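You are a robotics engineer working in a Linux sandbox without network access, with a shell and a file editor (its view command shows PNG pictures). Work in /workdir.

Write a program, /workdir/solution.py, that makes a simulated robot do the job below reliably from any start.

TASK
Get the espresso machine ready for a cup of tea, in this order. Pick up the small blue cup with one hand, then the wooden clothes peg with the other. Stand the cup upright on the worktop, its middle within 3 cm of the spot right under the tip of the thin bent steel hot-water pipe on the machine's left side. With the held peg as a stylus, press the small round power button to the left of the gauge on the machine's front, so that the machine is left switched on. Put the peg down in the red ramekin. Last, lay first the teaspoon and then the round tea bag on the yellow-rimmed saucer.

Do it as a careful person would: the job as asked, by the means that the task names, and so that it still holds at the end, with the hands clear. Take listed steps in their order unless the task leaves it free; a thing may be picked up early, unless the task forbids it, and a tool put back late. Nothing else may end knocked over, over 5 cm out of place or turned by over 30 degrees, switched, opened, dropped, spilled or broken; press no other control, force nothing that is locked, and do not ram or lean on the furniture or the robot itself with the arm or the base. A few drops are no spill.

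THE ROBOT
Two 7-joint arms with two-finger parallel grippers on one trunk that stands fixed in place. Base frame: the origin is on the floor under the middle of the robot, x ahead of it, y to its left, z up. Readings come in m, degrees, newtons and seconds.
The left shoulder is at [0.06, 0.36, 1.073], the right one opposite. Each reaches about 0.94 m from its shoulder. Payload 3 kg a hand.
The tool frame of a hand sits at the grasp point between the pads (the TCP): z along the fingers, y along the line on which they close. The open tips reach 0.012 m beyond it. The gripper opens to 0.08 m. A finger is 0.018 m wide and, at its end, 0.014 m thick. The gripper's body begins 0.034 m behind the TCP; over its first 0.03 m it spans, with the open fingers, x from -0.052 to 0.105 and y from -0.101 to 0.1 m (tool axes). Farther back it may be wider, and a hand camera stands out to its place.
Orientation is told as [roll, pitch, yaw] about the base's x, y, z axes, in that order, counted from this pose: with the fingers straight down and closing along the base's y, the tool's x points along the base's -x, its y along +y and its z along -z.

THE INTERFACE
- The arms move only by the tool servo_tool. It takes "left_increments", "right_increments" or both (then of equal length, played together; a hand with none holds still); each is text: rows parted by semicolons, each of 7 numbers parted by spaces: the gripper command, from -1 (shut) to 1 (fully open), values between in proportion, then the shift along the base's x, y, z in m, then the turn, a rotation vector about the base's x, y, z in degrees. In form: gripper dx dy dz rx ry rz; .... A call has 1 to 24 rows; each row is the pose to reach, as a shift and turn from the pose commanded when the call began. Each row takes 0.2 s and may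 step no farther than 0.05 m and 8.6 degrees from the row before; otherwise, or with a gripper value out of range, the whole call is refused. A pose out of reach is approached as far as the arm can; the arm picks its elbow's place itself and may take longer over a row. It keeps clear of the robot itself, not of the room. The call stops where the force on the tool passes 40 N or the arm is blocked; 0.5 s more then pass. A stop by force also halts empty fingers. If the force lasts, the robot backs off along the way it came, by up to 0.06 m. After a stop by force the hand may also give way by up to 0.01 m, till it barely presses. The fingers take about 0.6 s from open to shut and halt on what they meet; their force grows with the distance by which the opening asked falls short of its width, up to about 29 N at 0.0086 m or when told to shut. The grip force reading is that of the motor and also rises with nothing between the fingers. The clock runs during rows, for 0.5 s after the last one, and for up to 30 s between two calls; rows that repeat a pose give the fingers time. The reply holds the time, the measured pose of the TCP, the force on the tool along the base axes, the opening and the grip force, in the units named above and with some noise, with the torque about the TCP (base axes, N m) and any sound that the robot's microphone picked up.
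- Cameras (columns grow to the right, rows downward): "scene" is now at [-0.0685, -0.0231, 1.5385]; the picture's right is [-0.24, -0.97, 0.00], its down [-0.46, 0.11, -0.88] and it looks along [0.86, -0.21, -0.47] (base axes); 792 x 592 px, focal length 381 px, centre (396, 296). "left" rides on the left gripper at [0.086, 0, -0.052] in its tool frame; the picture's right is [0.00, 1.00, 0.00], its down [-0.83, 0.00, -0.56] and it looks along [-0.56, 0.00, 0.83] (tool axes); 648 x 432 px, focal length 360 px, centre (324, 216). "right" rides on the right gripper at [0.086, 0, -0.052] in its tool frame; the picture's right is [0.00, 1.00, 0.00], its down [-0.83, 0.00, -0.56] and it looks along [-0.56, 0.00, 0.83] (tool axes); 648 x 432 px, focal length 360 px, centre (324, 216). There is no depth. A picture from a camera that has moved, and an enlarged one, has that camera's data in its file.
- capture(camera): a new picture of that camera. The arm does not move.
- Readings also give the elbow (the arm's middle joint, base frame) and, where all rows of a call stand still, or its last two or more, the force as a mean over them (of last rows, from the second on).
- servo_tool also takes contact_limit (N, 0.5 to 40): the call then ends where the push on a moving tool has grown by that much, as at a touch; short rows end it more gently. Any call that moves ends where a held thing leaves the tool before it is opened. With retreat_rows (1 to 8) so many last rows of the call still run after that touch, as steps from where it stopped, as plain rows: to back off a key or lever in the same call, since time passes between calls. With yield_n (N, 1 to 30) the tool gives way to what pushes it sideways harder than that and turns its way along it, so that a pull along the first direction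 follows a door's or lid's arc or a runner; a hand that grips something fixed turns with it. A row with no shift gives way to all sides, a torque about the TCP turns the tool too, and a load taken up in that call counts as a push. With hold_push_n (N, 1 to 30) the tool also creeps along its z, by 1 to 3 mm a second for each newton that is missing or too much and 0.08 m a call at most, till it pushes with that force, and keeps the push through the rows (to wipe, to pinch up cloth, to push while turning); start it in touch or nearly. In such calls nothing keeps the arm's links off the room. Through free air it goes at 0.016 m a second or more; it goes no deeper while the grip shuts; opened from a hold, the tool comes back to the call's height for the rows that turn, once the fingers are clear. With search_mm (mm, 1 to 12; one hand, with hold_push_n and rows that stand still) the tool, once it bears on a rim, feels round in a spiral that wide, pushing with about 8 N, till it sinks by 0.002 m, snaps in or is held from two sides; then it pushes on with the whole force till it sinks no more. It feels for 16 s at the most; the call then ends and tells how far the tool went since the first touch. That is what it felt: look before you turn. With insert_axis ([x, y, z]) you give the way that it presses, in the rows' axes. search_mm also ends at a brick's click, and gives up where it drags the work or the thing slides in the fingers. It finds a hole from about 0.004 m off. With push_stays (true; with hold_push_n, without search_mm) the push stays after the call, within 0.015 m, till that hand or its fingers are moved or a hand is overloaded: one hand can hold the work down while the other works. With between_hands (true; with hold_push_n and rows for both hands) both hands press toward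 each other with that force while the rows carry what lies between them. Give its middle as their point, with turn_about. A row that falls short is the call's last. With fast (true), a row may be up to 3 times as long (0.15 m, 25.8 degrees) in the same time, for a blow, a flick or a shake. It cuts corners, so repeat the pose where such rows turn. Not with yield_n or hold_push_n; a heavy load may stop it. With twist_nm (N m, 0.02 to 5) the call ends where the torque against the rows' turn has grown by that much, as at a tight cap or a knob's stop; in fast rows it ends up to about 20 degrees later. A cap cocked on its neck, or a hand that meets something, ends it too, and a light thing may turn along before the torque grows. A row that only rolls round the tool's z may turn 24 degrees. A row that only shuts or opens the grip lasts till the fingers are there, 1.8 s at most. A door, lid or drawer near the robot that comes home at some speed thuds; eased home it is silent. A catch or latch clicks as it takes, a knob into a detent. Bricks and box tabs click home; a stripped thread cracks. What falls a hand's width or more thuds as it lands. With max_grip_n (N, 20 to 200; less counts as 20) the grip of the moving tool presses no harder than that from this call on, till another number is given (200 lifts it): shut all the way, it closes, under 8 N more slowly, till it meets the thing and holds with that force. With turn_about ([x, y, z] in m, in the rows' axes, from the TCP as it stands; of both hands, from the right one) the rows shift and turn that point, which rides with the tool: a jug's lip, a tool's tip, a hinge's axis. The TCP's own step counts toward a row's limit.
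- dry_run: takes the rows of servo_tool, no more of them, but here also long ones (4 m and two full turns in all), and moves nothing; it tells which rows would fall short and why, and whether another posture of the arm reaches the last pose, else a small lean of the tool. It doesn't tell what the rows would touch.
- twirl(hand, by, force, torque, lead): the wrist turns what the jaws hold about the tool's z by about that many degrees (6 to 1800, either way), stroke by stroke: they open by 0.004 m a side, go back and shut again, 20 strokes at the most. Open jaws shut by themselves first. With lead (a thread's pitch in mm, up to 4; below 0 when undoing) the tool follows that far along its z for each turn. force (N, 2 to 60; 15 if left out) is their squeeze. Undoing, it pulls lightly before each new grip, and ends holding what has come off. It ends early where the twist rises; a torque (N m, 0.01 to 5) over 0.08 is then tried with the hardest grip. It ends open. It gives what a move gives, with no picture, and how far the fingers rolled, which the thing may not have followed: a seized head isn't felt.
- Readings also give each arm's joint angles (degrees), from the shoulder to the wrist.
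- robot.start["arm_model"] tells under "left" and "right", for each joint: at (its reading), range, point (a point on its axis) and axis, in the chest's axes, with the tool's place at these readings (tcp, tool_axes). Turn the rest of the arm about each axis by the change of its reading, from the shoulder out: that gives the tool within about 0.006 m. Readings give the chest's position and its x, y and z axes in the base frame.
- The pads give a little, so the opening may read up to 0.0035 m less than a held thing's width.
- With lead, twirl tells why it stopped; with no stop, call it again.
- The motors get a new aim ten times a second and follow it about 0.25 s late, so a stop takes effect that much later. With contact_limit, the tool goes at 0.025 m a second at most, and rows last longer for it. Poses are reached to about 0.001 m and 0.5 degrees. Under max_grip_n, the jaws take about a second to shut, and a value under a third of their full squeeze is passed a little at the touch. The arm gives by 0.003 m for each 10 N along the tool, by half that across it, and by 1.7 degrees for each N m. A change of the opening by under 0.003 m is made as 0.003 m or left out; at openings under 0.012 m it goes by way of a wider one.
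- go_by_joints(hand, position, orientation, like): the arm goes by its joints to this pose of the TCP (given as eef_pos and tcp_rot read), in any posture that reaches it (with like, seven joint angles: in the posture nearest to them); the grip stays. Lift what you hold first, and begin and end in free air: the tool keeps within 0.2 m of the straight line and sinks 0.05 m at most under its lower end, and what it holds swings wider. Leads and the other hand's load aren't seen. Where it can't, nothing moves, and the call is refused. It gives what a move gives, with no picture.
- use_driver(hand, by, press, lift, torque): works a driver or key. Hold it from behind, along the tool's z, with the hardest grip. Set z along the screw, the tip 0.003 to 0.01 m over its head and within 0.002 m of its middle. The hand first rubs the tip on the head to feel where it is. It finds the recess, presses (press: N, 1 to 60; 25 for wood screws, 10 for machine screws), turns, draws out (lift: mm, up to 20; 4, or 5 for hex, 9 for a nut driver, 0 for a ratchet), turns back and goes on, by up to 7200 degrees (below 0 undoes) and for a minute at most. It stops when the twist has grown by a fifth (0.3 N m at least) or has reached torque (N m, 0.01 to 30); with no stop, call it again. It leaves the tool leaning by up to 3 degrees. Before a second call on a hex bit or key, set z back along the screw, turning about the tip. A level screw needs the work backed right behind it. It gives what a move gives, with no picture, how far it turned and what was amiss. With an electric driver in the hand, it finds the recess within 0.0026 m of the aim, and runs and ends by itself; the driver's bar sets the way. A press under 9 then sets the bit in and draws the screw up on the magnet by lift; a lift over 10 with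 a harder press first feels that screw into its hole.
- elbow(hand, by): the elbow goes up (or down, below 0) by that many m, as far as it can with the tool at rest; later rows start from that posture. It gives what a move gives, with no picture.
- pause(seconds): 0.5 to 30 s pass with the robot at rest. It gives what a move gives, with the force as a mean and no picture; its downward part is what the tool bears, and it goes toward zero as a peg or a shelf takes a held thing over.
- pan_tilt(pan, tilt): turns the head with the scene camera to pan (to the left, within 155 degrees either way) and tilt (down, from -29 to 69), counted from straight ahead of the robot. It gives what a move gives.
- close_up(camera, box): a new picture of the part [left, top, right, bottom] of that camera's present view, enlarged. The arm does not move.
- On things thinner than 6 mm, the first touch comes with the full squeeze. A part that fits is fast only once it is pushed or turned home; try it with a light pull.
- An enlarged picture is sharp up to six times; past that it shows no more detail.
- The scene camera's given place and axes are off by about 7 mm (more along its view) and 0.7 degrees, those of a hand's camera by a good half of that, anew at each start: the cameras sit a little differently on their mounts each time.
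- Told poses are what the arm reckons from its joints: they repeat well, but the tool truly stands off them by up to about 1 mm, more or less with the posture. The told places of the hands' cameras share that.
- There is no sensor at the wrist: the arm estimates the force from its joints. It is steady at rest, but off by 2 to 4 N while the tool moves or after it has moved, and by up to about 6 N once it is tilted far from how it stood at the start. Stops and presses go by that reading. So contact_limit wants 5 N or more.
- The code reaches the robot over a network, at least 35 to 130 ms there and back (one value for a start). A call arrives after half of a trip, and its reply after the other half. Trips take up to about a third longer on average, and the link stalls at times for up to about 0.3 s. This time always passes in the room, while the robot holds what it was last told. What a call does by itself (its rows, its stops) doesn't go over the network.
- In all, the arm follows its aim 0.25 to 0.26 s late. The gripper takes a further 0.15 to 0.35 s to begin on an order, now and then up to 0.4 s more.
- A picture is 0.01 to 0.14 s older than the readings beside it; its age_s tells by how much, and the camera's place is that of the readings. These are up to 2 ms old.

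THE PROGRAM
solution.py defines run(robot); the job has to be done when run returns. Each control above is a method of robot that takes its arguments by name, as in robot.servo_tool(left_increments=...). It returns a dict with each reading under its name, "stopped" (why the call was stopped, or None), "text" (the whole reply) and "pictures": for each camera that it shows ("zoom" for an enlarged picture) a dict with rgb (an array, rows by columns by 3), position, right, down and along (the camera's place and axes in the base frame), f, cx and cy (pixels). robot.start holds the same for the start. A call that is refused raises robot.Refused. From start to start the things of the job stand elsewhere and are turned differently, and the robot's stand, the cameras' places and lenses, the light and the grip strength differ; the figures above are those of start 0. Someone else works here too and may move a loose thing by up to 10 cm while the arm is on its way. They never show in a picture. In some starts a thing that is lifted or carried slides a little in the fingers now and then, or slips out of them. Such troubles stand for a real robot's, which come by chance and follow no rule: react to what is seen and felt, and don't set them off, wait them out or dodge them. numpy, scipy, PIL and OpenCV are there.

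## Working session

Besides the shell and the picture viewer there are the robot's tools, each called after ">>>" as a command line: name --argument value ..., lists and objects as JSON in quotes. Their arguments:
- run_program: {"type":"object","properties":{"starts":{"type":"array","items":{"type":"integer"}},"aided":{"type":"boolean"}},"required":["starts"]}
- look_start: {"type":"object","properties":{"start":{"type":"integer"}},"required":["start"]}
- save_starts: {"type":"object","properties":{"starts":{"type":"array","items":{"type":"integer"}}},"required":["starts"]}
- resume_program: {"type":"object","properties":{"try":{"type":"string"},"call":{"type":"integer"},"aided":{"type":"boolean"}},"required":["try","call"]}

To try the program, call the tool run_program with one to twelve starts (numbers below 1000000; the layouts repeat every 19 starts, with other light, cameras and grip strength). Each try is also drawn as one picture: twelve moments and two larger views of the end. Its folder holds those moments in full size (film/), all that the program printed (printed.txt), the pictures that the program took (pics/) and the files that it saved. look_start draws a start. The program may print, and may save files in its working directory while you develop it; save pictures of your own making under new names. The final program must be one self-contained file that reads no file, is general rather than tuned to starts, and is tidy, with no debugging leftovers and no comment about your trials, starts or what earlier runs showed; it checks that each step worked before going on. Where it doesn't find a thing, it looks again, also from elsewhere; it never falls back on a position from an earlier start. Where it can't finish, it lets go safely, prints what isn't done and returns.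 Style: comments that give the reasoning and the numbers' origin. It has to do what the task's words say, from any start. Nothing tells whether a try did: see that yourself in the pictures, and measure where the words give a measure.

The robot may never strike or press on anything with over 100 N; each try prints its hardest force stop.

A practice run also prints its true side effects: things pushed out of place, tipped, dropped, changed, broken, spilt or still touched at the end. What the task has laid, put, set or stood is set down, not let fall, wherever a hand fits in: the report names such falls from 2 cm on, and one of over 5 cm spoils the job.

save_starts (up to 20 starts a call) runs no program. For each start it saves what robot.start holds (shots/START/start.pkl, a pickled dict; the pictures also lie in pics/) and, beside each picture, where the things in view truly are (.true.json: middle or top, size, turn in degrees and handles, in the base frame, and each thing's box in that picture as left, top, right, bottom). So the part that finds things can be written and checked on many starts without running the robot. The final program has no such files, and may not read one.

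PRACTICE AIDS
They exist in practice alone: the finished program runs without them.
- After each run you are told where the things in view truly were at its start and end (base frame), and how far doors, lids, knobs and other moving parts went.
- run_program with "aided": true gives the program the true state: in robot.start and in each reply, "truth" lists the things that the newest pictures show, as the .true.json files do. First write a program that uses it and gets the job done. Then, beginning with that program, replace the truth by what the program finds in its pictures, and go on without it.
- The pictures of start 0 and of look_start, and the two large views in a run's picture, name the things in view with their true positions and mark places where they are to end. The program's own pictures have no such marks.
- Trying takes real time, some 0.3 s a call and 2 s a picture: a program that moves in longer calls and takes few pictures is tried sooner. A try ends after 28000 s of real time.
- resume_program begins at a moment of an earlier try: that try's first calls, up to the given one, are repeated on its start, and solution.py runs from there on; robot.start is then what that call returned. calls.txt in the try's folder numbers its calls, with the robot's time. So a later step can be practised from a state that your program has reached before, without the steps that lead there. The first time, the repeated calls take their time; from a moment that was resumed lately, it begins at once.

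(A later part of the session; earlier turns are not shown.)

```bash
cd /workdir; cat src/p5*.py src/p7*.py
```

```text
# ---------------------------------------------------------------- planning

# A straight-line motion, told backward: the pose at which the work is done, then the poses on the
# way out. extra: spheres in the tool frame. The last `free` of them may touch the obstacles named
# in `near`; the rest of the arm may come close to those. The one named `gone` is in the hand by then.
Leg = namedtuple("Leg", "poses extra near free gone opening hold", defaults=((), 0, None, None, None))
Plan = namedtuple("Plan", "poses postures leg choice")

LEVERS = np.array([0.7, 0.7, 0.45, 0.55, 0.25, 0.25, 0.13])   # m that the arm sweeps per rad of a joint
LEAST_GAP = 0.003                   # poses are reached to about 1 mm, and things are seen to about 2


class Space:
    """What one arm has to keep clear of: named lists of blocks, and the other arm's spheres."""

    def __init__(self, chain, blocks, spheres=None):
        self.chain, self.blocks, self.spheres = chain, blocks, spheres
        self.apart = 0.015      # extra between the arms, or the robot's own guard would bend their way

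    def gap(self, q, extra, near=(), free=0, gone=None):
        """The least distance to anything, for each posture."""
        centres, radii = self.chain.outline(q, extra)
        hard = [b for name, blocks in self.blocks.items() if name not in (*near, gone) for b in blocks]
        gap = (distance(hard, centres) - radii).min(1)
        if near:
            # The places of these are known best, so a gap to them counts double.
            soft, kept = [b for name in near for b in self.blocks.get(name, [])], len(radii) - free
            gap = np.minimum(gap, 2 * (distance(soft, centres[:, :kept]) - radii[:kept]).min(1))
        if self.spheres is not None:
            gap = np.minimum(gap, self.gap_to_other(centres, radii))
        own = np.linalg.norm(centres[:, -1] - self.chain.shoulder, axis=-1) - 0.25     # a hand's length
        return np.minimum(gap, own)

    def gap_of_points(self, points):
        blocks = [b for each in self.blocks.values() for b in each]
        return np.minimum(distance(blocks, points).min(1), self.gap_to_other(points, -self.apart))

    def gap_to_other(self, centres, radii):
        """Spheres of about one size share a tree; gaps wider than a link are of no interest."""
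        others, sizes = self.spheres[0].reshape(-1, 3), np.resize(self.spheres[1], self.spheres[0].shape[:2]).ravel()
        gaps = np.full(centres.shape[:2], 9.0)
        for size in np.unique(np.ceil(sizes / 0.015)):
            group = np.ceil(sizes / 0.015) == size
            found = cKDTree(others[group]).query(centres, distance_upper_bound=0.22)[0]
            gaps = np.minimum(gaps, found - sizes[group].max())
        return (gaps - radii).min(1) - self.apart

    def follow(self, q, leg):
        """Follows a leg from the postures q at its first pose. Returns the postures at its poses,
        and on the whole way the least gap, the least joint freedom and the greatest miss."""
        postures, gap, freedom, miss = [q], self.gap(q, *leg[1:5]), self.chain.freedom(q), 0
        for start, end in zip(leg.poses, leg.poses[1:]):
            for pose in between(start, end):
                q, off = self.chain.solve(*pose, q, 3)
                gap = np.minimum(gap, self.gap(q, *leg[1:5]))
                freedom, miss = np.minimum(freedom, self.chain.freedom(q)), np.maximum(miss, off)
            postures.append(q)
        return np.stack(postures, 1), gap, freedom, miss


def subset(leg, rows):
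    """The chosen candidates of a leg."""
    extra = leg.extra[rows] if leg.extra.ndim == 3 else leg.extra
    hold = leg.hold and (leg.hold[0][rows], leg.hold[1][rows])
    opening = leg.opening[rows] if np.ndim(leg.opening) else leg.opening
    return leg._replace(poses=[(p[rows], R[rows]) for p, R in leg.poses], extra=extra, hold=hold, opening=opening)


def dislike(margin, scale):
    """1 at no margin, fading over scale; below that it grows steadily."""
    return np.exp(-np.maximum(margin, 0) / scale) + np.maximum(-margin, 0) / scale


def search(space, now, propose, bounds, rng, least=LEAST_GAP, crowd=1500):
    """Evolves a crowd of choices and postures toward the roomiest, cheapest motion.
    bounds has a list of ranges for each leg, and propose(*choices) gives a (leg, cost) for each.
    The first leg is to be done now, from the posture now; the others only have to be possible
    afterward. Returns a Plan, or None.
    Costs only rank motions that all fit. They are scaled so that a grip, a gap or a joint's freedom
    at the end of what is still good costs about 1, and a pose out of reach more than all of them."""
    chain, (low, high) = space.chain, np.concatenate(bounds).T
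    owner = np.repeat(range(len(bounds)), [len(b) for b in bounds])
    choice, seeds, best = rng.uniform(low, high, (crowd, len(low))), None, None
    scatters = [0.2, 0.12, 0.08, 0.05, 0.03, 0.02]      # shares of the ranges, once something fits
    for generation in range(16):
        offers = propose(*choice.T)
        if seeds is None:
            seeds = np.array([chain.guesses(leg.poses[0][0], rng) for leg, _ in offers])
            seeds[0, ::5] = now
        burdens, good = np.zeros((len(offers), len(choice))), np.ones(len(choice), bool)
        for k, (leg, cost) in enumerate(offers):
            seeds[k], off = chain.solve(*leg.poses[0], seeds[k], 16)
            rows = np.flatnonzero(off < 0.002)
            burdens[k], fits = 12 + 100 * off, np.zeros(len(choice), bool)
            if len(rows):
                postures, gap, freedom, miss = space.follow(seeds[k, rows], subset(leg, rows))
                miss = np.maximum(miss, off[rows])
                fits[rows] = (gap > least) & (freedom > np.radians(2)) & (miss < 0.0007)
                burdens[k, rows] = (2 * dislike(gap - least, 0.008) + dislike(freedom, np.radians(6))
                                    + 300 * miss + ~fits[rows])
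                if k == 0:
                    burdens[0, rows] += 0.2 * np.linalg.norm((postures[:, -1] - now) * LEVERS, axis=1)
                    ways = dict(zip(rows, postures))
            # Until something fits, what fits counts for more than what is liked.
            burdens[k] += cost * (1 if best or generation < 4 else 0.2)
            good &= fits
        total = burdens.sum(0)
        if good.any():
            i = np.flatnonzero(good)[total[good].argmin()]
            leg = subset(offers[0][0], i)
            best = Plan(leg.poses, ways[i], leg, choice[i].copy())
        scatter = scatters.pop(0) if best else 0.2 * 0.5 ** (generation % 3)
        if not scatters:
            break
        # The best 40 stay. Their children vary them, take a leg over from another that does that
        # leg well, or draw a choice or a posture anew.
        parents = np.resize(np.argsort(total - 100 * good)[:40], crowd // 3)
        child = (np.arange(len(parents)) >= 40)[:, None]
        donors = np.array([np.where(child[:, 0] & (rng.random(len(parents)) < 0.3),
                                    rng.choice(np.argsort(burden)[:60], len(parents)), parents) for burden in burdens])
        shape = (len(parents), len(low))
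        choice = choice[donors[owner].T, np.arange(len(low))]
        choice = np.clip(choice + child * scatter * (high - low) * rng.normal(size=shape) / 2, low, high)
        choice = np.where(child & (rng.random(shape) < scatter / 2), rng.uniform(low, high, shape), choice)
        seeds = np.array([np.where(child & (rng.random((len(parents), 1)) < scatter),
                                   chain.guesses(leg.poses[0][0][rows], rng),
                                   q[rows] + child * 2 * scatter * rng.normal(size=(len(parents), 7)))
                          for q, rows, (leg, _) in zip(seeds, donors, offers)])
    return best


def route(space, start, goal, extra, risk, rng):
    """The cheapest way from start to goal through a web of random postures, which grows till there
    is one. risk(q) prices carrying the load there. Returns the postures after start, or None.
    A way keeps 0.01 m clear, or as much as its ends do, and pays for gaps of less than about 0.03 m."""
    chain = space.chain
    least = min(0.01, *(space.gap(np.array([start, goal]), extra) - 0.002))

    def price(a, b, step):
        """Each link costs a little extra, for the stop at its end."""
        length = np.linalg.norm((b - a) * LEVERS, axis=1)
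        counts = (length / step).astype(int) + 2
        way = np.repeat(np.arange(len(a)), counts)
        q = a[way] + np.concatenate([np.linspace(0, 1, n) for n in counts])[:, None] * (b - a)[way]
        gap = space.gap(q, extra)
        toll = np.where(gap < least, np.inf, 1 + 25 * dislike(gap, 0.01) + risk(q))
        return np.bincount(way, toll) * (length + 0.01) / counts + 0.15, gap.min()

    nodes = np.array([start, goal])
    direct, gap = price(nodes[:1], nodes[1:], 0.008)
    if gap > 0.03 and not risk(nodes).any():
        return [goal]
    costs = np.full((600, 600), np.inf)       # room for 70 new postures in each of 8 rounds
    costs[0, 1] = direct[0]
    for reach in (1, 1.5, 1, 2.5, 1.5, 2.5, 1, 2.5):
        # New postures lie about the straight way, its ends and the web, mostly higher and farther
        # back, or on ways where some joints go before the others.
        new = np.r_[np.linspace(start, goal, 80), nodes[rng.integers(2, size=60)], rng.choice(nodes, 100),
                    start + (goal - start) * np.clip(rng.uniform(-0.3, 1.3, (60, 7)), 0, 1)]
        p, R = chain.pose(new)
        size = reach * rng.random((300, 1))
        p = p + size * rng.normal([-0.05, 0, 0.04], 0.06, (300, 3))
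        R = turn(size * rng.normal(0, 0.2, (300, 3)), 1.0) @ R
        new = rng.permutation(chain.solve(p, R, new + size * rng.normal(0, 0.2, (300, 7)), 5)[0])
        new = new[(space.gap(new, extra) > 0.012) & (chain.freedom(new) > np.radians(5))][:70]
        if len(new) > 5:
            nodes = np.r_[nodes, new]
            near = cKDTree(nodes * LEVERS).query(new * LEVERS, 6)[1]
            links = {tuple(sorted((i, j))) for i, *others in near for j in (0, 1, *others)}
            i, j = np.array(sorted(links)).T
            costs[i, j] = price(nodes[i], nodes[j], 0.03)[0]
        while True:
            # The links were tried coarsely; those of the best way are tried again finely.
            length, before = dijkstra(costs[:len(nodes), :len(nodes)], False, 0, True)
            if np.isinf(length[1]):
                break
            way = [1]
            while way[0]:
                way.insert(0, before[way[0]])
            i, j = np.sort([way[:-1], way[1:]], 0)
            costs[i, j] = price(nodes[i], nodes[j], 0.008)[0]
            if np.isfinite(costs[i, j]).all():
                return list(nodes[way[1:]])
    return None


def hops(chain, start, goal):
    """Cuts a way into hops that go_by_joints takes as they are: it wants the tool within 0.2 m of
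    the straight line and at most 0.05 m under its lower end. Half of that is used here."""
    p = chain.pose(start + np.linspace(0, 1, 9)[:, None] * (goal - start))[0]
    stray = np.linalg.norm(p - np.linspace(p[0], p[-1], 9), axis=1).max()
    sag = min(p[0, 2], p[-1, 2]) - p[:, 2].min()
    if stray < 0.08 and sag < 0.025 and np.abs(goal - start).max() < np.radians(100):
        return [goal]
    middle = (start + goal) / 2
    return hops(chain, start, middle) + hops(chain, middle, goal)
# ---------------------------------------------------------------- moving

PARKED = np.radians([25, -50, 0, 120, 0, 110, 0])    # folded beside the head, far from the worktop
GUARD = 8       # N: a push that ends a close approach; the force reading itself strays by up to 4


class NoWay(Setback):
    """The planner found no motion. It searches at random, so it may find one next time."""


class Hands:
    """Moves both arms through the room."""

    def __init__(self, robot):
        self.rig = Rig(robot)
        self.arms = self.left, self.right = Arm(self.rig, "left"), Arm(self.rig, "right")
        self.rng = np.random.default_rng(0)       # for the searches
        self.room = None

    def other(self, arm):
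        return self.left if arm is self.right else self.right

    def space(self, arm, postures=None):
        """The room with the other arm in it, as it stands or in all the given postures."""
        return Space(arm.chain, self.room.blocks(), self.other(arm).spheres(postures))

    def check(self, stopped=None):
        """After a move: the loads must still be in the fingers, and nothing was in the way."""
        for arm in self.arms:
            if arm.load and not arm.holds():
                name, arm.load = arm.load, None
                self.room.last_seen[name] = compose(arm.pose, arm.hold)[0]
                arm.grip(FREED[name])
                self.back_off(arm)
                raise Setback(f"the {name} slipped out of the fingers")
        if stopped:
            raise Setback(f"a move was stopped: {stopped}")

    def passable(self, arm, leg):
        """Whether the hand can go straight from where it is through a leg's poses, in their order."""
        leg = leg._replace(poses=[stack_of(arm.pose), *leg.poses])
        _, gap, freedom, miss = self.space(arm).follow(arm.q[None], leg)
        return gap[0] > 0.001 and freedom[0] > 0 and miss[0] < 0.001

    def back_off(self, arm):
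        """What the fingers lost may stand between them, so they leave it by a cup's height:
        straight up if there is room, or else backward."""
        p, R = arm.pose
        for way in (UP, unit(UP - R[:, 2]), -R[:, 2]):
            goal = p + CUP_HEIGHT * way, R
            if self.passable(arm, Leg([stack_of(goal)], arm.extra(), ("worktop",), 2)):
                arm.line(goal, 0.015)
                return

    def risk(self, arm, q):
        """The cup counts threefold: it could tip over or break."""
        if not arm.load:
            return np.zeros(len(q))
        return self.room.risk(compose(arm.chain.pose(q), arm.hold)[0]) * (3 if arm.load == "cup" else 1)

    def go(self, arm, goal):
        """Goes to a posture by a free way, unless the arm is within a degree of it."""
        if np.abs(goal - arm.q).max() < 0.02:
            return
        way = route(self.space(arm), arm.q, goal, arm.extra(), lambda q: self.risk(arm, q), self.rng)
        if way is None:
            raise NoWay(f"the {arm.side} arm finds no free way")
        for posture in way:
            for q in hops(arm.chain, arm.q, posture):
                self.check(arm.hop(q))

    def park(self, arm):
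        """The last joint stays as it is: that saves turning it."""
        if np.abs(arm.q - PARKED)[:6].max() > 0.15:
            self.go(arm, np.r_[PARKED[:6], np.clip(arm.q[6], -1.5, 1.5)])

    def give_way(self, arm, postures, gap=0.02):
        """Takes an arm out of the way of the other's postures. A load stays low over the worktop,
        and the cup upright."""
        space = self.space(arm, postures)
        if space.gap_to_other(*arm.spheres())[0] > gap:
            return
        if not arm.load:
            return self.park(arm)
        room, axes = self.room, compose(arm.pose, arm.hold)[1]

        def propose(x, y, z, yaw, roll, pitch):
            thing = np.stack([x, y, z], -1), turn(UP, yaw) @ turn(np.stack([roll, pitch, 0 * roll], -1), 1.0) @ axes
            return [(Leg([compose(thing, undo(arm.hold))], arm.extra()), 0.3 * room.risk(thing[0]))]
        tip = (-0.05, 0.05) if arm.load == "cup" else (-1, 1)
        bounds = [(room.front - 0.05, room.front + 0.35), (room.hob, room.wall), (WORKTOP + 0.02, WORKTOP + 0.35),
                  ANY_WAY, tip, tip]
        space.apart += gap - 0.02
        self.go(arm, self.plan(arm, space, propose, [bounds], "make room", least=0.012).postures[0])

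    def plan(self, arm, space, propose, bounds, purpose, **options):
        for _ in range(3):
            plan = search(space, arm.q, propose, bounds, self.rng, **options)
            if plan:
                return plan
        raise NoWay(f"the {arm.side} arm finds no way to {purpose}")

    def reach(self, arm, plan):
        """Goes to where a plan's leg begins. Where there is no way, the other arm makes more room."""
        postures = np.r_[np.linspace(arm.q, plan.postures[-1], 8), plan.postures]
        self.give_way(self.other(arm), postures)
        try:
            self.go(arm, plan.postures[-1])
        except NoWay:
            self.give_way(self.other(arm), postures, 0.07)
            self.go(arm, plan.postures[-1])

    def approach(self, arm, propose, bounds, purpose, look):
        """Goes to where a leg begins and calls look() there, since things may have been moved.
        Returns the leg as fitted to what was seen. It is planned anew where it no longer fits or
        no longer begins within a step of the hand."""
        for _ in range(4):
            plan = self.plan(arm, Space(arm.chain, self.room.blocks()), propose, bounds, purpose)
            if not arm.load:
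                arm.grip(max(arm.asked, plan.leg.opening))
            self.reach(arm, plan)
            if not arm.load:
                arm.grip(plan.leg.opening)
            look(plan)
            leg = subset(propose(*column(plan.choice))[0][0], [0])
            close = len(between(arm.pose, only(leg.poses[-1]))) == 1
            if close and self.passable(arm, leg._replace(poses=leg.poses[::-1])):
                return subset(leg, 0)
        raise Setback(f"things keep moving as the {arm.side} hand comes to {purpose}")

    def enter(self, arm, poses):
        """Follows poses, given last to first, gently. Returns whether a touch ended it early."""
        for pose in poses[::-1]:
            touched = arm.line(pose, contact_limit=GUARD)
            self.check()
            if touched:
                return True
        return False

    def leave(self, arm, poses):
        """Follows poses away from the work, at 0.075 m a second."""
        for pose in poses:
            self.check(arm.line(pose, 0.015))

    def aim(self, arm, target, distances, elevations, azimuths=ANY_WAY, cost=None, postures=None):
        """Brings a hand's camera to look at the target, with nothing in between. cost prices the
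        camera's axes. The other arm may be about to take the given postures."""
        now, dead_ends = self.space(arm), []

        def propose(azimuth, elevation, away, roll):
            along = heading(azimuth) * column(np.cos(elevation)) - UP * column(np.sin(elevation))
            # The target sits a little above the picture's middle, away from the fingers.
            camera = turn(along, roll) @ tool_axes(along, heading(azimuth)) @ turn(X, -0.15)
            R = camera @ CAMERA_AXES.T
            p = target - column(away) * along - R @ CAMERA_AT
            # The last 0.07 m before the target are its own and its holder's room.
            sight = target - column(np.linspace(0.07, away, 9, axis=1)) * along[:, None]
            hindrance = 3 * dislike(now.gap_of_points(sight), 0.015)
            hindrance += sum(4 * dislike(np.linalg.norm(p - end, axis=1), 0.15) for end in dead_ends)
            return [(Leg([(p, R)], arm.extra()), 3 * away + hindrance + (cost(camera) if cost else 0))]
        bounds = [[azimuths, elevations, distances, ANY_WAY]]
        while len(dead_ends) < 3:
            plan = self.plan(arm, self.space(arm, postures), propose, bounds, "get a view", least=0.012)
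            try:
                return self.go(arm, plan.postures[0])
            except NoWay:
                dead_ends.append(plan.poses[0][0])
        raise NoWay(f"the {arm.side} arm finds no way to a view")
```

```bash
cd /workdir; cat src/p6*.py
```

```text
# ---------------------------------------------------------------- the room and the motions in it

class Room:
    """What is known of the room: the worktop's edges, the machine's pose and the loose things'."""

    def __init__(self, front, wall, hob):
        self.front, self.wall, self.hob = front, wall, hob
        self.machine = None
        self.things, self.last_seen = {}, {}
        self.stowed = set()       # the things that were put in or on their holders
        self.handled = set()      # the flat things that were picked up, and so may lie on others

    def note(self, name, pose):
        """A holder that was moved takes along what lies in it."""
        for other in self.stowed & self.things.keys():
            if RESTS[other].holder == name:
                place, axes = self.things[other]
                self.things[other] = place + pose[0] - self.last_seen[name], axes
        self.things[name], self.last_seen[name] = pose, pose[0]

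    def blocks(self):
        """The obstacles by name. The fittings are measured from the worktop's edges. Till the
        machine is found, all of the worktop counts as taken."""
        known = {
            "worktop": [block([self.front + 1, 0, WORKTOP - 0.5], [1, 2, 0.5])],
            "hob": [block([self.front + 1.05, self.hob - 1, WORKTOP], [1, 1, HOB_HEIGHT])],
            "fittings": [
                block([self.front + 1, self.wall + 1, 1], [1, 1, 2]),              # tall cabinet
                block([self.front + 1.27, 0, WALL_UNITS + 0.5], [1, 2, 0.5]),      # wall cupboards
                block([self.front + 1.1, self.hob - 1.015, WORKTOP], [1, 1, 0.053]),   # the hob's grates
                block([self.front + 1.42, 0, WORKTOP], [1, 2, 0.26]),              # kettle, at the back
                post([-0.08, 0], 0.15, 1.65)],                                     # the robot's trunk
        }
        if self.machine is None:
            known["machine"] = [block([self.front + 1.22, 0, WORKTOP], [1, 2, 0.35])]
            known["loose things"] = [block([self.front + 1, 0, WORKTOP], [1, 2, 0.08])]
        else:
            yaw = bearing(self.machine[1][:, 0])
            for name, parts in MACHINE_PARTS.items():
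                known[name] = [block(placed(self.machine, (low + high)[None] / 2)[0], (high - low) / 2, yaw)
                               for low, high in np.array(parts).reshape(-1, 3, 2).transpose(0, 2, 1)]
        for name, pose in self.things.items():
            known[name] = outline_of(name, pose)
        return known

    def all_but(self, names):
        return [b for name, blocks in self.blocks().items() if name not in names for b in blocks]

    def risk(self, places):
        """How much harm a fall from these places would do: 1 for each 0.05 m of height, and more
        near the edges, where the thing could bounce on to the floor or the hob."""
        inside = np.minimum(places[..., 0] - self.front, places[..., 1] - self.hob)
        return (places[..., 2] - WORKTOP) / 0.05 + 6 * dislike(inside - 0.03, 0.04)

    def ground(self, places):
        """The height of what a thing can come to lie on: worktop, hob, saucer or ramekin."""
        height = np.where(places[..., 1] < self.hob, HOB_HEIGHT, 0)
        for name, (radii, heights) in PROFILES.items():
            if name in self.things:
                height = np.maximum(height, np.interp(spread(places, self.things[name][0]), radii, heights, right=0))
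        return WORKTOP + height

    def settle(self, name, rows):
        """The poses in which a thing rests at rows of x, y, z, yaw: it tips so that its balance is
        lowest. The steepest is the peg's slope in the ramekin."""
        (along, under, balance), rises = KEELS[name], np.linspace(-0.65, 0.65, 27)
        ahead, heights = heading(rows[:, 3]), np.zeros((len(rises), len(rows)))
        for k, rise in enumerate(rises):
            ground = self.ground(rows[:, None, :3] + column(along * np.cos(rise)) * ahead[:, None])
            heights[k] = (ground - under / np.cos(rise) - along * np.sin(rise)).max(1)
        best = (heights + column(balance * np.sin(rises))).argmin(0)
        return level_pose(np.c_[rows[:, :2], heights[best, range(len(rows))]], rows[:, 3], rises[best])

    def retint(self, name, places, tints):
        """A thing shows otherwise against the pale holders. Over the hob and the rims, which have
        edges of their own, nothing can be told."""
        tints = np.where(column(self.ground(places)) > WORKTOP, RESTS[name].tint, tints)
        tints[places[..., 1] < self.hob] = np.nan
        for holder in PROFILES.keys() & self.things.keys():
            tints[np.abs(spread(places, self.things[holder][0]) - PROFILES[holder][0][-1] + 0.002) < 0.006] = np.nan
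        return tints

    def supports(self, name):
        """What a thing lies on besides the worktop."""
        if name not in self.handled or self.things[name][0][2] < WORKTOP + UNDERSIDE[name] + 0.002:
            return []
        blocks, centres = self.blocks(), placed(self.things[name], SHAPES[name][:, :3])
        centres[:, 2] = WORKTOP
        return [other for other in HEIGHTS if distance(blocks.get(other, []), centres).min() < 0.005]

    def lift(self, name):
        """How far a thing is raised before it is carried off: 0.02 m, and out of what it lies in."""
        return 0.02 + max([HEIGHTS[other] - SAUCER_FLOOR for other in self.supports(name)], default=0)

    def way_out(self, name):
        """The shift that draws a thing out from under the saucer's rim, where it reaches under
        that, till its spheres are a radius clear. Lifted there, it would tip the saucer."""
        if "saucer" not in self.things or name == "cup" or self.supports(name):
            return np.zeros(3)
        spokes = (placed(self.things[name], SHAPES[name][:, :3]) - self.things["saucer"][0]) * [1, 1, 0]
        shortest = min(spokes, key=np.linalg.norm)
        return unit(shortest) * np.clip(SAUCER_RADIUS + 0.014 - np.linalg.norm(shortest), 0, 0.035)

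    @property
    def spot(self):
        """The place on the worktop under the pipe's tip."""
        return np.r_[placed(self.machine, PIPE_TIP[None])[0, :2], WORKTOP]


def outline_of(name, pose):
    """Blocks round a loose thing."""
    place, yaw = pose[0], bearing(pose[1][:, 0])
    if name == "ramekin":
        return [post(place, RAMEKIN_RADIUS, WORKTOP + RAMEKIN_HEIGHT)]
    if name == "saucer":
        return [post(place, SAUCER_RADIUS, WORKTOP + SAUCER_HEIGHT)]
    if name == "tea bag":
        return [post(place, BAG_RADIUS, place[2] + 0.012)]
    if name == "cup":
        return [post(place, CUP_RADIUS, WORKTOP + CUP_HEIGHT),
                block(place + heading(yaw) * CUP_HANDLE / 2, [CUP_HANDLE / 2, 0.006, CUP_HEIGHT], yaw)]
    blocks = []
    for shape in np.split(SHAPES[name], [7] if name == "spoon" else []):      # handle and bowl
        centres = shape[:, :3] @ pose[1].T @ turn(UP, yaw)
        low, high = (centres - shape[:, 3:]).min(0), (centres + shape[:, 3:]).max(0)
        blocks.append(block(place + turn(UP, yaw) @ (low + high) / 2, (high - low) / 2, yaw))
    return blocks


def choices(*bounds):
    """Marks a motion with the ranges of its free choices. A motion takes the room, the hold (the
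    thing's pose in the tool frame) where there is one, and arrays of choices; it gives a leg and a cost."""
    def mark(motion):
        motion.bounds = list(bounds)
        return motion
    return mark


ANY_WAY, EITHER = (-np.pi, np.pi), (-1, 1)


def shifted(pose, *shifts):
    """The pose, and the poses reached from it by one shift after another."""
    poses = [pose]
    for shift in shifts:
        poses.append((poses[-1][0] + shift, pose[1]))
    return poses


def leaning(azimuth, tilt, lean, flip):
    """Tool axes: the fingers tilt from straight down toward the azimuth and close across it, and
    the hand leans to one side. flip puts the camera before or behind the fingers."""
    ahead = heading(azimuth)
    z = ahead * column(np.sin(tilt)) - UP * column(np.cos(tilt))
    return turn(ahead, lean) @ tool_axes(z, np.cross(UP, ahead) * column(sign(flip)))


def span(width, skew):
    """The opening for a rod that the fingers, 0.018 m wide, straddle askew."""
    return width / np.cos(skew) + 0.018 * np.abs(np.tan(skew))


def pinch(room, name, along, skew, R, opening, over=0.0015):
    """The leg to a flat thing, with the hold that it gives, and its cost. The fingers take it so far
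    along its x, their lowest corner a little over its underside, or over a holder that is in their
    way, which costs depth of grip. Where they close askew, the thing turns to fit them.
    A fingertip reaches 0.009 m to either side, 0.014 m outward and 0.012 m beyond the TCP."""
    (place, axes), supports = room.things[name], room.supports(name)
    point = place + column(along) * axes[:, 0]
    p = point - 0.007 * R[:, :, 2]        # it lies between the last 0.01 m of the pads
    drop = np.abs(R[:, 2]) @ [0.009, 0.014, 0.012] + np.abs(R[:, 2, 1]) * opening / 2
    p[:, 2] = point[:, 2] - UNDERSIDE[name] + over + drop
    swept = grid(np.array([-1, 0, 1]) * (0.009 + LEAST_GAP), np.linspace(-1, 1, 13), [0.012])
    tips = placed((p, R), swept * np.stack(np.broadcast_arrays(1, column(opening / 2 + 0.014 + LEAST_GAP), 1), -1))
    lost = np.maximum(room.ground(tips) + 0.001 - tips[..., 2], 0).max(1) * bool(supports)
    p[:, 2] += lost
    turned = turn(UP, skew) @ axes
    hold = compose(undo((p, R)), (point - column(along) * turned[:, :, 0], turned))
    poses = shifted((p, R), (room.lift(name) + 0.005) * UP, -0.055 * R[:, :, 2])
    near, shape, way_out = ("worktop", name, *supports), SHAPES[name], room.way_out(name)
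    extra = loaded(opening, name, (hold[0] + way_out @ R, hold[1]))
    # A thing that already lies close to another can't be asked to keep more distance than it has.
    gap = (distance(room.all_but(near), placed((place + way_out, axes), shape[:, :3])) - shape[:, 3]).min()
    extra[:, -len(shape):, 3] -= max(0, 2 * LEAST_GAP - gap)
    return Leg(poses, extra, near, len(shape) + 2, None, opening, hold), 600 * lost


@choices((-1.5, 1.5), (0, 1), (0.042, 0.052), EITHER, (0, 1))
def grip_cup(room, azimuth, slant, height, flip, steep):
    """Across the cup's body, with the handle well clear of the fingers. Under the pipe only two
    ranges of tilt keep the camera off both pipe and worktop: one with it below, one with it on top.
    The lower the grip, the less the cup can swivel in it."""
    place, axes = room.things["cup"]
    R = leaning(azimuth, np.where(flip < 0, 1.02 + 0.28 * slant, 0.72 + 0.16 * slant), 0 * slant, flip)
    way = unit(column(steep) * UP - column(1 - steep) * R[:, :, 2])
    pose = place + column(height) * UP - 0.005 * R[:, :, 2], R
    leg = Leg(shifted(pose, 0.08 * way), fingers(FULL_OPENING), ("worktop", "cup"),
              opening=FULL_OPENING, hold=compose(undo(pose), (place, axes)))
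    return leg, 20 * (height - 0.042) + 2 * np.maximum(np.abs(R[:, :, 1] @ axes[:, 0]) - 0.65, 0)


@choices(EITHER, (0.014, 0.032), (-0.2, 0.7), (-0.1, 0.1), (-0.9, 0.9), EITHER)
def grip_peg(room, end, offset, tilt, lean, skew, flip):
    """Near one end, so that the other stands out as the stylus; the round head is the better one.
    The less the fingers tilt, the longer is the line along which they hold. They open 0.0075 m
    wider on either side than the peg is thick, as they do for the spoon."""
    azimuth = bearing(room.things["peg"][1][:, 0]) + np.pi * (end < 0) + skew
    leg, cost = pinch(room, "peg", -offset * sign(end), skew, leaning(azimuth, tilt, lean, flip), span(0.028, skew))
    return leg, cost + 0.2 * (end < 0) + tilt ** 2 + 6 * np.abs(lean) + 2 * np.abs(skew) + 3 * skew ** 2


@choices((-0.045, 0.012), (-0.7, 0.7), (-0.24, 0.24), (-0.7, 0.7), EITHER, (0.0015, 0.0055))
def grip_spoon(room, along, tilt, lean, skew, flip, over):
    """Near the neck, where the spoon balances and its handle arches 0.01 m over the worktop.
    Fingers that lean roll the flat handle on its edge, so they rather take it higher up."""
    R = leaning(bearing(room.things["spoon"][1][:, 0]) + skew, tilt, lean, flip)
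    arch = np.interp(along, [-0.045, -0.01], [0.3, 1])
    leg, cost = pinch(room, "spoon", along, skew, R, span(0.02, skew), over * arch)
    askew = tilt ** 2 + 3 * np.abs(lean) + 30 * lean ** 2 + 2 * np.abs(skew)
    return leg, cost + askew + 100 * over + 60 * np.maximum(-along, 0)


@choices(ANY_WAY, (-0.7, 0.7), (0.006, 0.016))
def grip_bag(room, azimuth, tilt, play):
    """Across its middle, rather the narrow way: it folds between the fingers and springs back later."""
    none, askew = 0 * tilt, azimuth - bearing(room.things["tea bag"][1][:, 0])
    opening = 0.04 + 0.009 * np.sin(askew) ** 2 + play
    leg, cost = pinch(room, "tea bag", none, none, leaning(azimuth, tilt, none, none), opening)
    return leg, cost + 2 * tilt ** 2 + 0.4 * np.sin(askew) ** 2 - 100 * (play - 0.016)


def setting(name, hold, goal, near, *shifts):
    """The leg that brings a held thing to the pose goal, with room for the fingers to open."""
    poses = shifted(compose(goal, undo(hold)), *shifts)
    return Leg(poses, loaded(FREED[name], name, hold), near, len(SHAPES[name]) + 2, name, FREED[name])


def set_aside(name):
    """The motion that puts a thing on any free place of the worktop, as it lay: within reach, and
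    half a spoon's length from the edges."""
    @choices((0, 1), (0, 1), ANY_WAY)
    def motion(room, hold, depth, width, yaw):
        place = np.c_[room.front + 0.07 + 0.2 * depth, room.hob + 0.07 + (room.wall - room.hob - 0.14) * width,
                      0 * yaw + WORKTOP + UNDERSIDE[name] + 0.001]
        taken = room.all_but(["worktop"]) + [post(room.spot, 0.04, 1)]
        leg = setting(name, hold, (place, turn(UP, yaw)), ("worktop",), 0.03 * UP, 0.04 * UP)
        return leg, 2 * dislike(distance(taken, place) - 0.04, 0.04)
    return motion


@choices((-0.3, 1.4), (0, 0.008), (0.1, 1.2))
def stand_cup(room, hold, azimuth, short, slope):
    """With its handle, the cup's middle lies 0.02 m off its axis; halfway between the two goes on
    the spot. The cup may stay a little short of it where the hand needs the room."""
    axes = turn(UP, azimuth - bearing(hold[1][..., 2, :]))
    place = room.spot - 0.01 * axes[:, :, 0] - column(short) * heading(azimuth)
    way = UP * column(np.sin(slope)) - heading(azimuth) * column(np.cos(slope))
    return setting("cup", hold, (place, axes), ("worktop",), 0.015 * UP, 0.065 * way), 60 * short


def stylus(hold):
    """+1 where the peg's head is the end that stands out of the fingers, -1 where its fork is."""
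    return sign(np.einsum("...i,...i", hold[0], hold[1][..., 0]))


def pointing(hold, tip, way, roll):
    """The pose of a held peg whose free end lies at tip and points along way."""
    x = way * column(stylus(hold))
    return tip - PEG_HALF * way, turn(x, roll) @ tool_axes(x, UP)[..., [2, 0, 1]]


@choices((-0.5, 0.5), (-0.5, 0.5), ANY_WAY)
def press_button(room, hold, aside, down, roll):
    """The tip goes along the button's axis, from 0.03 m before it to 0.004 m past its face. The
    peg points as nearly that way as can be, lest it swivel in the fingers."""
    across, inward, _ = room.machine[1].T
    way = unit(inward + column(aside) * across - column(down) * UP)
    goal = pointing(hold, placed(room.machine, BUTTON[None])[0] + 0.004 * inward, way, roll)
    poses = shifted(compose(goal, undo(hold)), -0.034 * inward)
    return Leg(poses, loaded(2 * PEG_RADIUS, "peg", hold), ("panel",), len(SHAPES["peg"])), 5 * (aside ** 2 + down ** 2)


@choices(ANY_WAY, (0.6, 1.0), ANY_WAY)
def stow_peg(room, hold, azimuth, slope, roll):
    """The peg is longer than the ramekin is wide, so it goes in aslant, its free end just over the
    far side of the floor. Let go, it sinks on the rim: by 0.017 m from the steepest slope."""
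    way = heading(azimuth) * column(np.cos(slope)) - UP * column(np.sin(slope))
    tip = room.things["ramekin"][0] + (RAMEKIN_FLOOR_RADIUS - 0.009) * heading(azimuth) + (RAMEKIN_FLOOR + 0.006) * UP
    leg = setting("peg", hold, pointing(hold, tip, way, roll), ("ramekin",), 0.055 * UP - 0.015 * heading(azimuth))
    return leg._replace(free=len(SHAPES["peg"])), 2 * (slope - 0.6)


@choices(ANY_WAY, EITHER)
def lay_spoon(room, hold, yaw, side):
    """To one side of the saucer, which leaves the other to the tea bag, with the bowl well inside.
    The handle stands out over the rim, and had better not point at the tea bag. The spoon comes
    down level till its handle is on the rim, so the bowl sinks by 0.01 m when it is let go."""
    axes = turn(UP, yaw)
    place = room.things["saucer"][0] + 0.018 * column(sign(side)) * axes[:, :, 1] - 0.01 * axes[:, :, 0] + 0.016 * UP
    end, bag = place - SPOON_HALF * axes[:, :, 0], room.things.get("tea bag")
    cost = 0 if bag is None else 2 * dislike(spread(end, bag[0]) - 0.03, 0.03)
    return setting("spoon", hold, (place, axes), ("saucer", "worktop"), 0.07 * UP), cost


@choices(ANY_WAY, ANY_WAY, (0, 0.03))
def lay_bag(room, hold, yaw, azimuth, off):
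    """As near the saucer's middle as the spoon allows, and just so high that the opened fingers
    stay off its slope."""
    middle, axes = room.things["saucer"][0], turn(UP, yaw)
    place = middle + column(off) * heading(azimuth)
    corners = grid([-0.009, 0.009], np.array([-1, 1]) * (FREED["tea bag"] / 2 + 0.014), [0.012])
    out = spread(placed(compose((place, axes), undo(hold)), corners), middle).max(1)
    height = np.interp(out, [SAUCER_FLOOR_RADIUS, SAUCER_RADIUS], [SAUCER_FLOOR, SAUCER_HEIGHT]) + LEAST_GAP
    return setting("tea bag", hold, (place + column(height) * UP, axes), ("saucer", "worktop"), 0.07 * UP), 60 * out


GRIPS = {"cup": grip_cup, "peg": grip_peg, "spoon": grip_spoon, "tea bag": grip_bag}
```

```bash
cd /workdir; cat src/p8*.py src/p9*.py
```

```text
# ---------------------------------------------------------------- looking

MOVED = 0.012           # a smaller change in a thing's place may be an error of measurement
MOVED_AT_MOST = 0.12    # someone else may move a thing by 0.1 m


class Eyes(Hands):
    """Keeps what is known of the room up to date with the hand cameras."""

    def __init__(self, robot):
        super().__init__(robot)
        self.pads, self.panels = {}, []
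        self.first_pictures = []
        for arm in self.arms:
            shot, (p, R) = robot.start["pictures"][arm.side], arm.pose
            corners = placed((p, R), PAD_CORNERS)
            pixels, quality = pad_corners(Picture(shot, arm.mount), corners)
            # Without a clear match the camera is taken as specified.
            self.pads[arm] = (shot, corners, pixels) if quality > 0.4 else (shot, corners[:0], pixels[:0])
            arm.mount = calibrate(self.pads[arm])[0]
            self.first_pictures.append(self.picture(arm.side, arm.mount, shot))

    def picture(self, camera, mount, shot=None):
        shot = shot or self.rig.call("capture", camera=camera)["pictures"][camera]
        hidden = [np.c_[centres[0], radii] for centres, radii in (arm.spheres() for arm in self.arms)]
        return Picture(shot, mount, np.concatenate(hidden))

    def view(self, arm):
        return self.picture(arm.side, arm.mount)

    def see_room(self):
        """Finds the worktop's edges anywhere within the arms' reach. Each is measured by the hand
        that begins more nearly over it; the head looks last."""
        left, right = self.first_pictures

        def pictures(*first):
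            yield from first
            self.rig.call("pan_tilt", pan=self.rng.uniform(-20, 10), tilt=40)
            yield self.picture("scene", np.zeros(6))
        # From the robot's side, the worktop's dark front face adds about 0.01 m.
        front = border(pictures(right, left), [0, -0.25], [0, 0.1], -X, (0.35, 0.75)) + 0.01
        wall = border(pictures(left, right), [front + 0.02, 0], [front + 0.3, 0], Y, (0, 0.5))
        # The hob's dark skirt looks like worktop for 0.007 m.
        hob = border(pictures(right, left), [front + 0.08, 0], [front + 0.35, 0], -Y, (-0.55, -0.1)) + 0.007
        self.room = Room(front, wall, hob)

    def see_machine(self):
        """Looks for the panel with the right camera. Every view of it improves the machine's pose
        and that camera's calibration. Returns the picture."""
        room, picture = self.room, self.view(self.right)
        if room.machine is None:
            depths, widths = np.arange(0.2, 0.5, 0.005), np.arange(room.hob, room.wall, 0.005)
            places, yaws = grid(room.front + depths, widths, [PANEL_HEIGHT]), np.arange(-1.5, 0.5, 0.15)
        else:
            places = room.machine[0] + grid(*[np.arange(-3, 4) * 0.004] * 2, [0])
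            yaws = bearing(room.machine[1][:, 0]) + np.array([-0.02, 0.02])
        score, pose = spot_thing(picture, panel_edges, places, yaws, rise=0.003)
        if score < 0.65:          # the gauge and one button make that much
            raise Setback("the machine's panel is not in sight")
        self.panels.append((picture.shot, picture.project(placed(pose, np.array([BUTTON, -BUTTON])))))
        guess = [*pose[0][:2], bearing(pose[1][:, 0])]
        self.right.mount, room.machine = calibrate(self.pads[self.right], self.panels, guess)
        picture.correct(self.right.mount)
        return picture

    def see_peg(self, picture):
        """Measures how the peg lies in the left hand. Of that arm, only the fingers hide it."""
        left, own = self.left, fingers(self.left.opening)
        picture = Picture(picture.shot, self.right.mount, np.c_[placed(left.pose, own[:, :3]), own[:, 3]])
        left.hold = peg_hold(picture, left.pose, left.hold)

    def find(self, picture, name, reach, flattest):
        """The pose of a thing within reach of where it was last seen, or None. Places are left out
        where the sight is flatter than given, something else is in it, or it is far off the picture.
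        A thing that has been in a hand may lie on a holder, or partly so."""
        room, look, last = self.room, LOOKS[name], self.room.last_seen.get(name)
        ignored, uneven = {name, "worktop", *(() if name in RESTS else RESTS)}, {}
        if name in room.handled:
            holder = room.things.get(RESTS[name].holder)
            pose = holder and spot_resting(picture, name, holder[0])
            if pose:
                return only(room.settle(name, np.r_[pose[0], bearing(pose[1][:, 0])][None]))
            ignored.update(HEIGHTS)
            uneven = dict(settle=partial(room.settle, name), retint=partial(room.retint, name))
        depths, widths = np.arange(0, 0.45, 0.004), np.arange(room.hob, room.wall, 0.004)
        places = grid(room.front + depths, widths, [WORKTOP + look.origin])
        if last is not None:
            places = places[spread(places, last) < reach]
        sights = picture.sight(places)
        rays = (places + (look.top - look.origin) * UP)[:, None] + sights[:, None] * column(np.arange(12) * 0.008)
        clear = distance(room.all_but(ignored), rays).min(1) > 0
        clear &= (sights[:, 2] > flattest) & (sights @ picture.axes[:, 2] < -0.5)
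        score, pose = spot_thing(picture, look.model, places[clear], look.yaws, **uneven)
        return pose if score > look.least else None

    def glance(self, picture, *wanted):
        """Measures the wanted things, and notes which of the others have been moved. Returns the
        names of those seen. Only the wanted ones are trusted to a sight flatter than 27 degrees."""
        room, seen = self.room, set()
        for name in LOOKS:
            if name in (self.left.load, self.right.load) or (name in room.handled and name not in wanted):
                continue
            old, flattest = room.things.get(name), 0.0 if name in wanted else 0.45
            pose = old and self.find(picture, name, MOVED, flattest)
            pose = pose or self.find(picture, name, MOVED_AT_MOST if old else 1.0, flattest)
            stayed = old and pose and np.linalg.norm(pose[0] - old[0]) < MOVED
            if pose and name == "cup":
                pose = handle_pose(picture, pose[0]) or (stayed and (pose[0], old[1]))
            elif pose and old and name in ("peg", "tea bag") and pose[1][:, 0] @ old[1][:, 0] < 0:
                pose = pose[0], pose[1] @ turn(UP, np.pi)       # both ends look alike
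            if pose:
                seen.add(name)
                if name in wanted or not stayed:
                    room.note(name, pose)
        return seen

    def overlook(self, arm, target, distances, anew):
        """Aims a camera at the target from as steeply above as can be; anew, from some other side."""
        wish = anew * 0.5 * heading(self.rng.uniform(-1.5, 2.5)) - UP
        self.aim(arm, target, distances, (0.8, 1.55), cost=lambda camera: -5 * camera[:, :, 2] @ wish)

    def locate(self, name):
        """Makes sure that a thing's place is known. It is looked for from above: where it was last
        seen, then elsewhere, with a hand that is free if there is one."""
        room = self.room
        arm = self.left if self.right.load and not self.left.load else self.right
        for attempt in range(4):
            if name in room.things:
                return
            target = np.array([room.front + 0.16, self.rng.uniform(room.hob + 0.15, room.wall - 0.15), WORKTOP])
            if attempt % 2 == 0 and name in room.last_seen:     # but not under the machine or at the cabinet
                limits = [room.front, room.hob], [room.front + 0.27, room.wall - 0.05]
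                target[:2] = np.clip(room.last_seen[name][:2], *limits)
            if attempt == 1 and not self.other(arm).load:
                self.park(self.other(arm))
            self.overlook(arm, target, (0.33, 0.45), attempt > 0)
            self.glance(self.view(arm), name)
        if name not in room.things:
            raise Setback(f"the {name} is nowhere to be seen")

    def confirm(self, picture, name):
        """The thing must be seen; otherwise its place is forgotten."""
        if name not in self.glance(picture, name):
            self.room.things.pop(name, None)
            raise Setback(f"the {name} is not where it was")

    def rests(self, name):
        """Whether a thing is seen in or on its holder: from where the right hand is, else from above."""
        room, holder = self.room, RESTS[name].holder
        for attempt in range(3):
            if attempt:
                self.locate(holder)
                self.overlook(self.right, room.things[holder][0], (0.24, 0.35), attempt > 1)
            picture = self.view(self.right)
            if holder not in self.glance(picture, holder):
                if attempt:
                    del room.things[holder]
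                continue
            pose = spot_resting(picture, name, room.things[holder][0])
            if pose:
                room.note(name, pose)
                return True
        room.things.pop(name, None)
        return False

    def cup_stands(self):
        """Whether the cup is seen upright under the pipe: its axis and its middle, which the handle
        puts 0.02 m off the axis, must both lie within 0.03 m less the error of measurement."""
        room = self.room
        if "cup" not in self.glance(self.view(self.right), "cup"):
            room.things.pop("cup", None)
            self.locate("cup")
        place, axes = room.things["cup"]
        return max(np.linalg.norm(place + out * axes[:, 0] - room.spot) for out in (0, 0.02)) < 0.025
# ---------------------------------------------------------------- the job

TRIES = 8       # for each step: four with the grip that the hand has, and four more with a new one


class Job(Eyes):
    """The steps of the task. Each checks its result, and can be begun anew after a setback."""

    def __init__(self, robot):
        super().__init__(robot)
        self.pressed = False      # whether the button may have been pressed since the lamp was seen dark
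        self.setbacks = 0         # in the present step

    def take(self, arm, name, *uses):
        """Picks a thing up with a grip that suits the motions which are to follow."""
        if arm.load == name:
            return
        room, motions = self.room, [GRIPS[name], *uses]
        cuts = np.cumsum([len(motion.bounds) for motion in motions])

        def propose(*choice):
            leg, cost = motions[0](room, *choice[:cuts[0]])
            return [(leg, cost)] + [use(room, leg.hold, *choice[a:b]) for use, a, b in zip(uses, cuts, cuts[1:])]
        self.locate(name)
        leg = self.approach(arm, propose, [motion.bounds for motion in motions], f"take the {name}",
                            lambda plan: self.confirm(self.view(arm), name))
        if self.enter(arm, leg.poses) and np.linalg.norm(arm.pose[0] - leg.poses[0][0]) > LEAST_GAP:
            self.leave(arm, leg.poses[1:])
            del room.things[name]
            raise Setback(f"the fingers met something on their way to the {name}")
        arm.grip(0.0)
        arm.load, arm.hold, way_out, lift = name, leg.hold, room.way_out(name), room.lift(name)
        del room.things[name]
        room.stowed.discard(name)
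        room.handled |= {name} & RESTS.keys()
        if not arm.holds():
            arm.load = None
            arm.grip(leg.opening)
            self.leave(arm, leg.poses[1:])
            raise Setback(f"the fingers missed the {name}")
        if way_out.any():
            self.enter(arm, shifted(arm.pose, way_out + 0.001 * UP)[1:])
        self.leave(arm, shifted(arm.pose, lift * UP)[1:])

    def bring(self, arm, motion, purpose, look):
        """Carries the load to where a motion with it begins, and returns that motion's leg."""
        def propose(*choice):
            return [motion(self.room, arm.hold, *choice)]
        return self.approach(arm, propose, [motion.bounds], purpose, look)

    def put(self, arm, motion, look=lambda plan: None, beyond=0.0):
        """Sets the load down: it may go beyond its place by that much to find the ground. A touch
        up to 0.015 m early is taken for the ground, since the load may have slid in the fingers."""
        name = arm.load
        leg = self.bring(arm, motion, f"put the {name} down", look)
        p, R = leg.poses[0]
        if self.enter(arm, [(p - beyond * UP, R), *leg.poses[1:]]) and np.linalg.norm(arm.pose[0] - p) > 0.015:
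            self.leave(arm, leg.poses[1:])
            raise Setback(f"the {name} met something on its way down")
        place, axes = compose(arm.pose, arm.hold)
        self.room.note(name, (place - (place[2] - WORKTOP) * UP * (name == "cup"), axes))
        arm.load = None
        arm.grip(leg.opening)
        self.leave(arm, leg.poses[1:])

    def watch(self, plan, target, elevations, azimuths, cost=lambda along: 0):
        """Brings the right camera to see the target and, from the side, the peg in the left hand."""
        closing = self.left.pose[1][:, 1]
        self.aim(self.right, target, (0.24, 0.42), elevations, azimuths, postures=plan.postures, cost=lambda camera:
                 cost(camera[:, :, 2]) + 6 * np.maximum(0.6 - np.abs(camera[:, :, 2] @ closing), 0))

    def look_round(self):
        """The machine stands at the back, toward the corner. Two views of it, with the camera
        rolled apart, let the camera's own errors be told from the machine's place."""
        if self.room is None:
            self.see_room()
        room, right = self.room, self.right
        self.park(self.left)
        if room.machine is None:
            aside = self.rng.uniform(-0.1, 0.2) if self.setbacks else 0
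            self.aim(right, np.array([room.front + 0.26, room.wall - 0.33 + aside, PANEL_HEIGHT + 0.02]),
                     (0.22, 0.3), (0.15, 0.4), np.array([0.55, 0.9]) - 2 * aside)
            self.see_machine()
        first = Picture(self.panels[0][0], right.mount).axes
        self.aim(right, room.machine[0], (0.2, 0.3), (0.3, 0.7), bearing(room.machine[1][:, 1]) + np.array([-0.5, 0.5]),
                 lambda camera: camera[:, :, 0] @ first[:, 0] + 3 * camera[:, :, 2] @ first[:, 2])
        self.see_machine()
        self.first_pictures[1].correct(right.mount)
        self.glance(self.first_pictures[1])

    def take_cup(self):
        self.take(self.right, "cup", stand_cup)

    def take_peg(self):
        self.take_cup()
        self.locate("ramekin")
        self.take(self.left, "peg", press_button, stow_peg)

    def place_cup(self):
        if self.right.load or not self.cup_stands():
            self.take_cup()
            self.put(self.right, stand_cup, beyond=0.003)
            if not self.cup_stands():
                raise Setback("the cup is not under the pipe")

    def lamp_is_lit(self, picture):
        glow = lamp_glow(picture, self.room.machine)
        if abs(glow) < 0.4:       # less than half of its rim tells either way
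            raise Setback("the power lamp is not in sight")
        return glow > 0

    def switch_on(self):
        """The button toggles, so after a press the lamp decides whether to press again."""
        left, room = self.left, self.room
        inward = room.machine[1][:, 1]
        if self.pressed:
            self.aim(self.right, room.machine[0], (0.24, 0.4), (0, 0.8), bearing(inward) + np.array([-0.6, 0.6]))
            if self.lamp_is_lit(self.see_machine()):
                return
            self.pressed = False
        self.locate("ramekin")
        self.take(left, "peg", press_button, stow_peg)

        def look(plan):
            self.watch(plan, placed(room.machine, BUTTON[None])[0] - 0.01 * inward, (-0.1, 0.8),
                       bearing(inward) + np.array([-0.8, 0.8]), lambda along: 6 * np.maximum(0.75 - along @ inward, 0))
            self.see_peg(self.see_machine())
        leg = self.bring(left, press_button, "press the button", look)
        self.leave(left, leg.poses[1:])
        self.pressed = True
        self.press(leg.poses[0], inward)
        self.leave(left, leg.poses[1:])
        picture = self.see_machine()
        self.see_peg(picture)
        if not self.lamp_is_lit(picture):
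            self.pressed = False
            raise Setback("the machine is still off")

    def press(self, pose, inward):
        """Goes in by 0.002 m at a time, less than the button's travel, till it clicks or the push is
        more than the 25 N that a switch takes. The range allows for a peg that slides back."""
        rest = np.array(self.rig.readings["left_ft_force"])
        for depth in np.arange(-0.008, 0.015, 0.002):
            self.left.line((pose[0] + depth * inward, pose[1]), 0.005, contact_limit=15)
            readings = self.rig.readings
            if "click" in str(readings.get("heard")) or (rest - readings["left_ft_force"]) @ inward > 27:
                break

    def deliver(self, arm, name, motion, look):
        """Takes a thing to its holder, unless it was put there and is still seen there. One that
        fell there is picked up and set down properly, unless that keeps failing."""
        if arm.load != name and (name in self.room.stowed or self.setbacks == TRIES - 1) and self.rests(name):
            self.room.stowed.add(name)
            return
        self.locate(RESTS[name].holder)
        self.take(arm, name, motion)
        self.put(arm, motion, look)
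        self.room.stowed.add(name)
        if arm is self.left:
            self.park(arm)
        if not self.rests(name):
            raise Setback(f"the {name} is not seen in its place")

    def put_peg_away(self):
        left = self.left

        def look(plan):
            self.watch(plan, self.room.things["ramekin"][0] + 0.06 * UP, (0.4, 1.2), (0.7, 2.9))
            picture = self.view(self.right)
            self.see_peg(picture)
            self.confirm(picture, "ramekin")
        self.deliver(left, "peg", stow_peg, look)

    def lay(self, name, motion):
        self.deliver(self.right, name, motion, lambda plan: self.confirm(self.view(self.right), "saucer"))

    def let_go(self):
        """Sets down whatever is still held, and takes the hands away."""
        for arm in self.arms:
            if arm.load:
                self.put(arm, set_aside(arm.load), beyond=0.003)
        for arm in self.arms[::-1]:
            self.park(arm)

    def attempt(self, step):
        """Repeats a step till it works. A grip with which it keeps failing is given up for a new one."""
        for count in range(TRIES):
            self.setbacks = count
            try:
                if count == TRIES // 2 and self.room:
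                    self.let_go()
                step()
                return True
            except Setback as setback:
                print(f"Setback: {setback}.")
        return False

    def run(self):
        placings = [("put the peg in the ramekin", self.put_peg_away),
                    ("lay the teaspoon on the saucer", lambda: self.lay("spoon", lay_spoon)),
                    ("lay the tea bag on the saucer", lambda: self.lay("tea bag", lay_bag))]
        standing = ("stand the cup under the pipe", self.place_cup)
        steps = [("find the machine", self.look_round), ("pick up the cup", self.take_cup),
                 ("pick up the peg", self.take_peg), standing, ("switch the machine on", self.switch_on), *placings]
        done = {}
        # Things may have been moved meanwhile. Gone through again, a step only looks, unless it is undone.
        for words, step in (*steps, placings[1], placings[0], standing):
            done[words] = self.attempt(step)
            if not done[words]:
                break
        undone = [words for words, _ in steps if not done.get(words)]
        if self.room and not self.attempt(self.let_go):
            undone.append("take the hands clear")
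        print("Not done: " + "; ".join(undone) + "." if undone else "All done.")


def run(robot):
    Job(robot).run()
```

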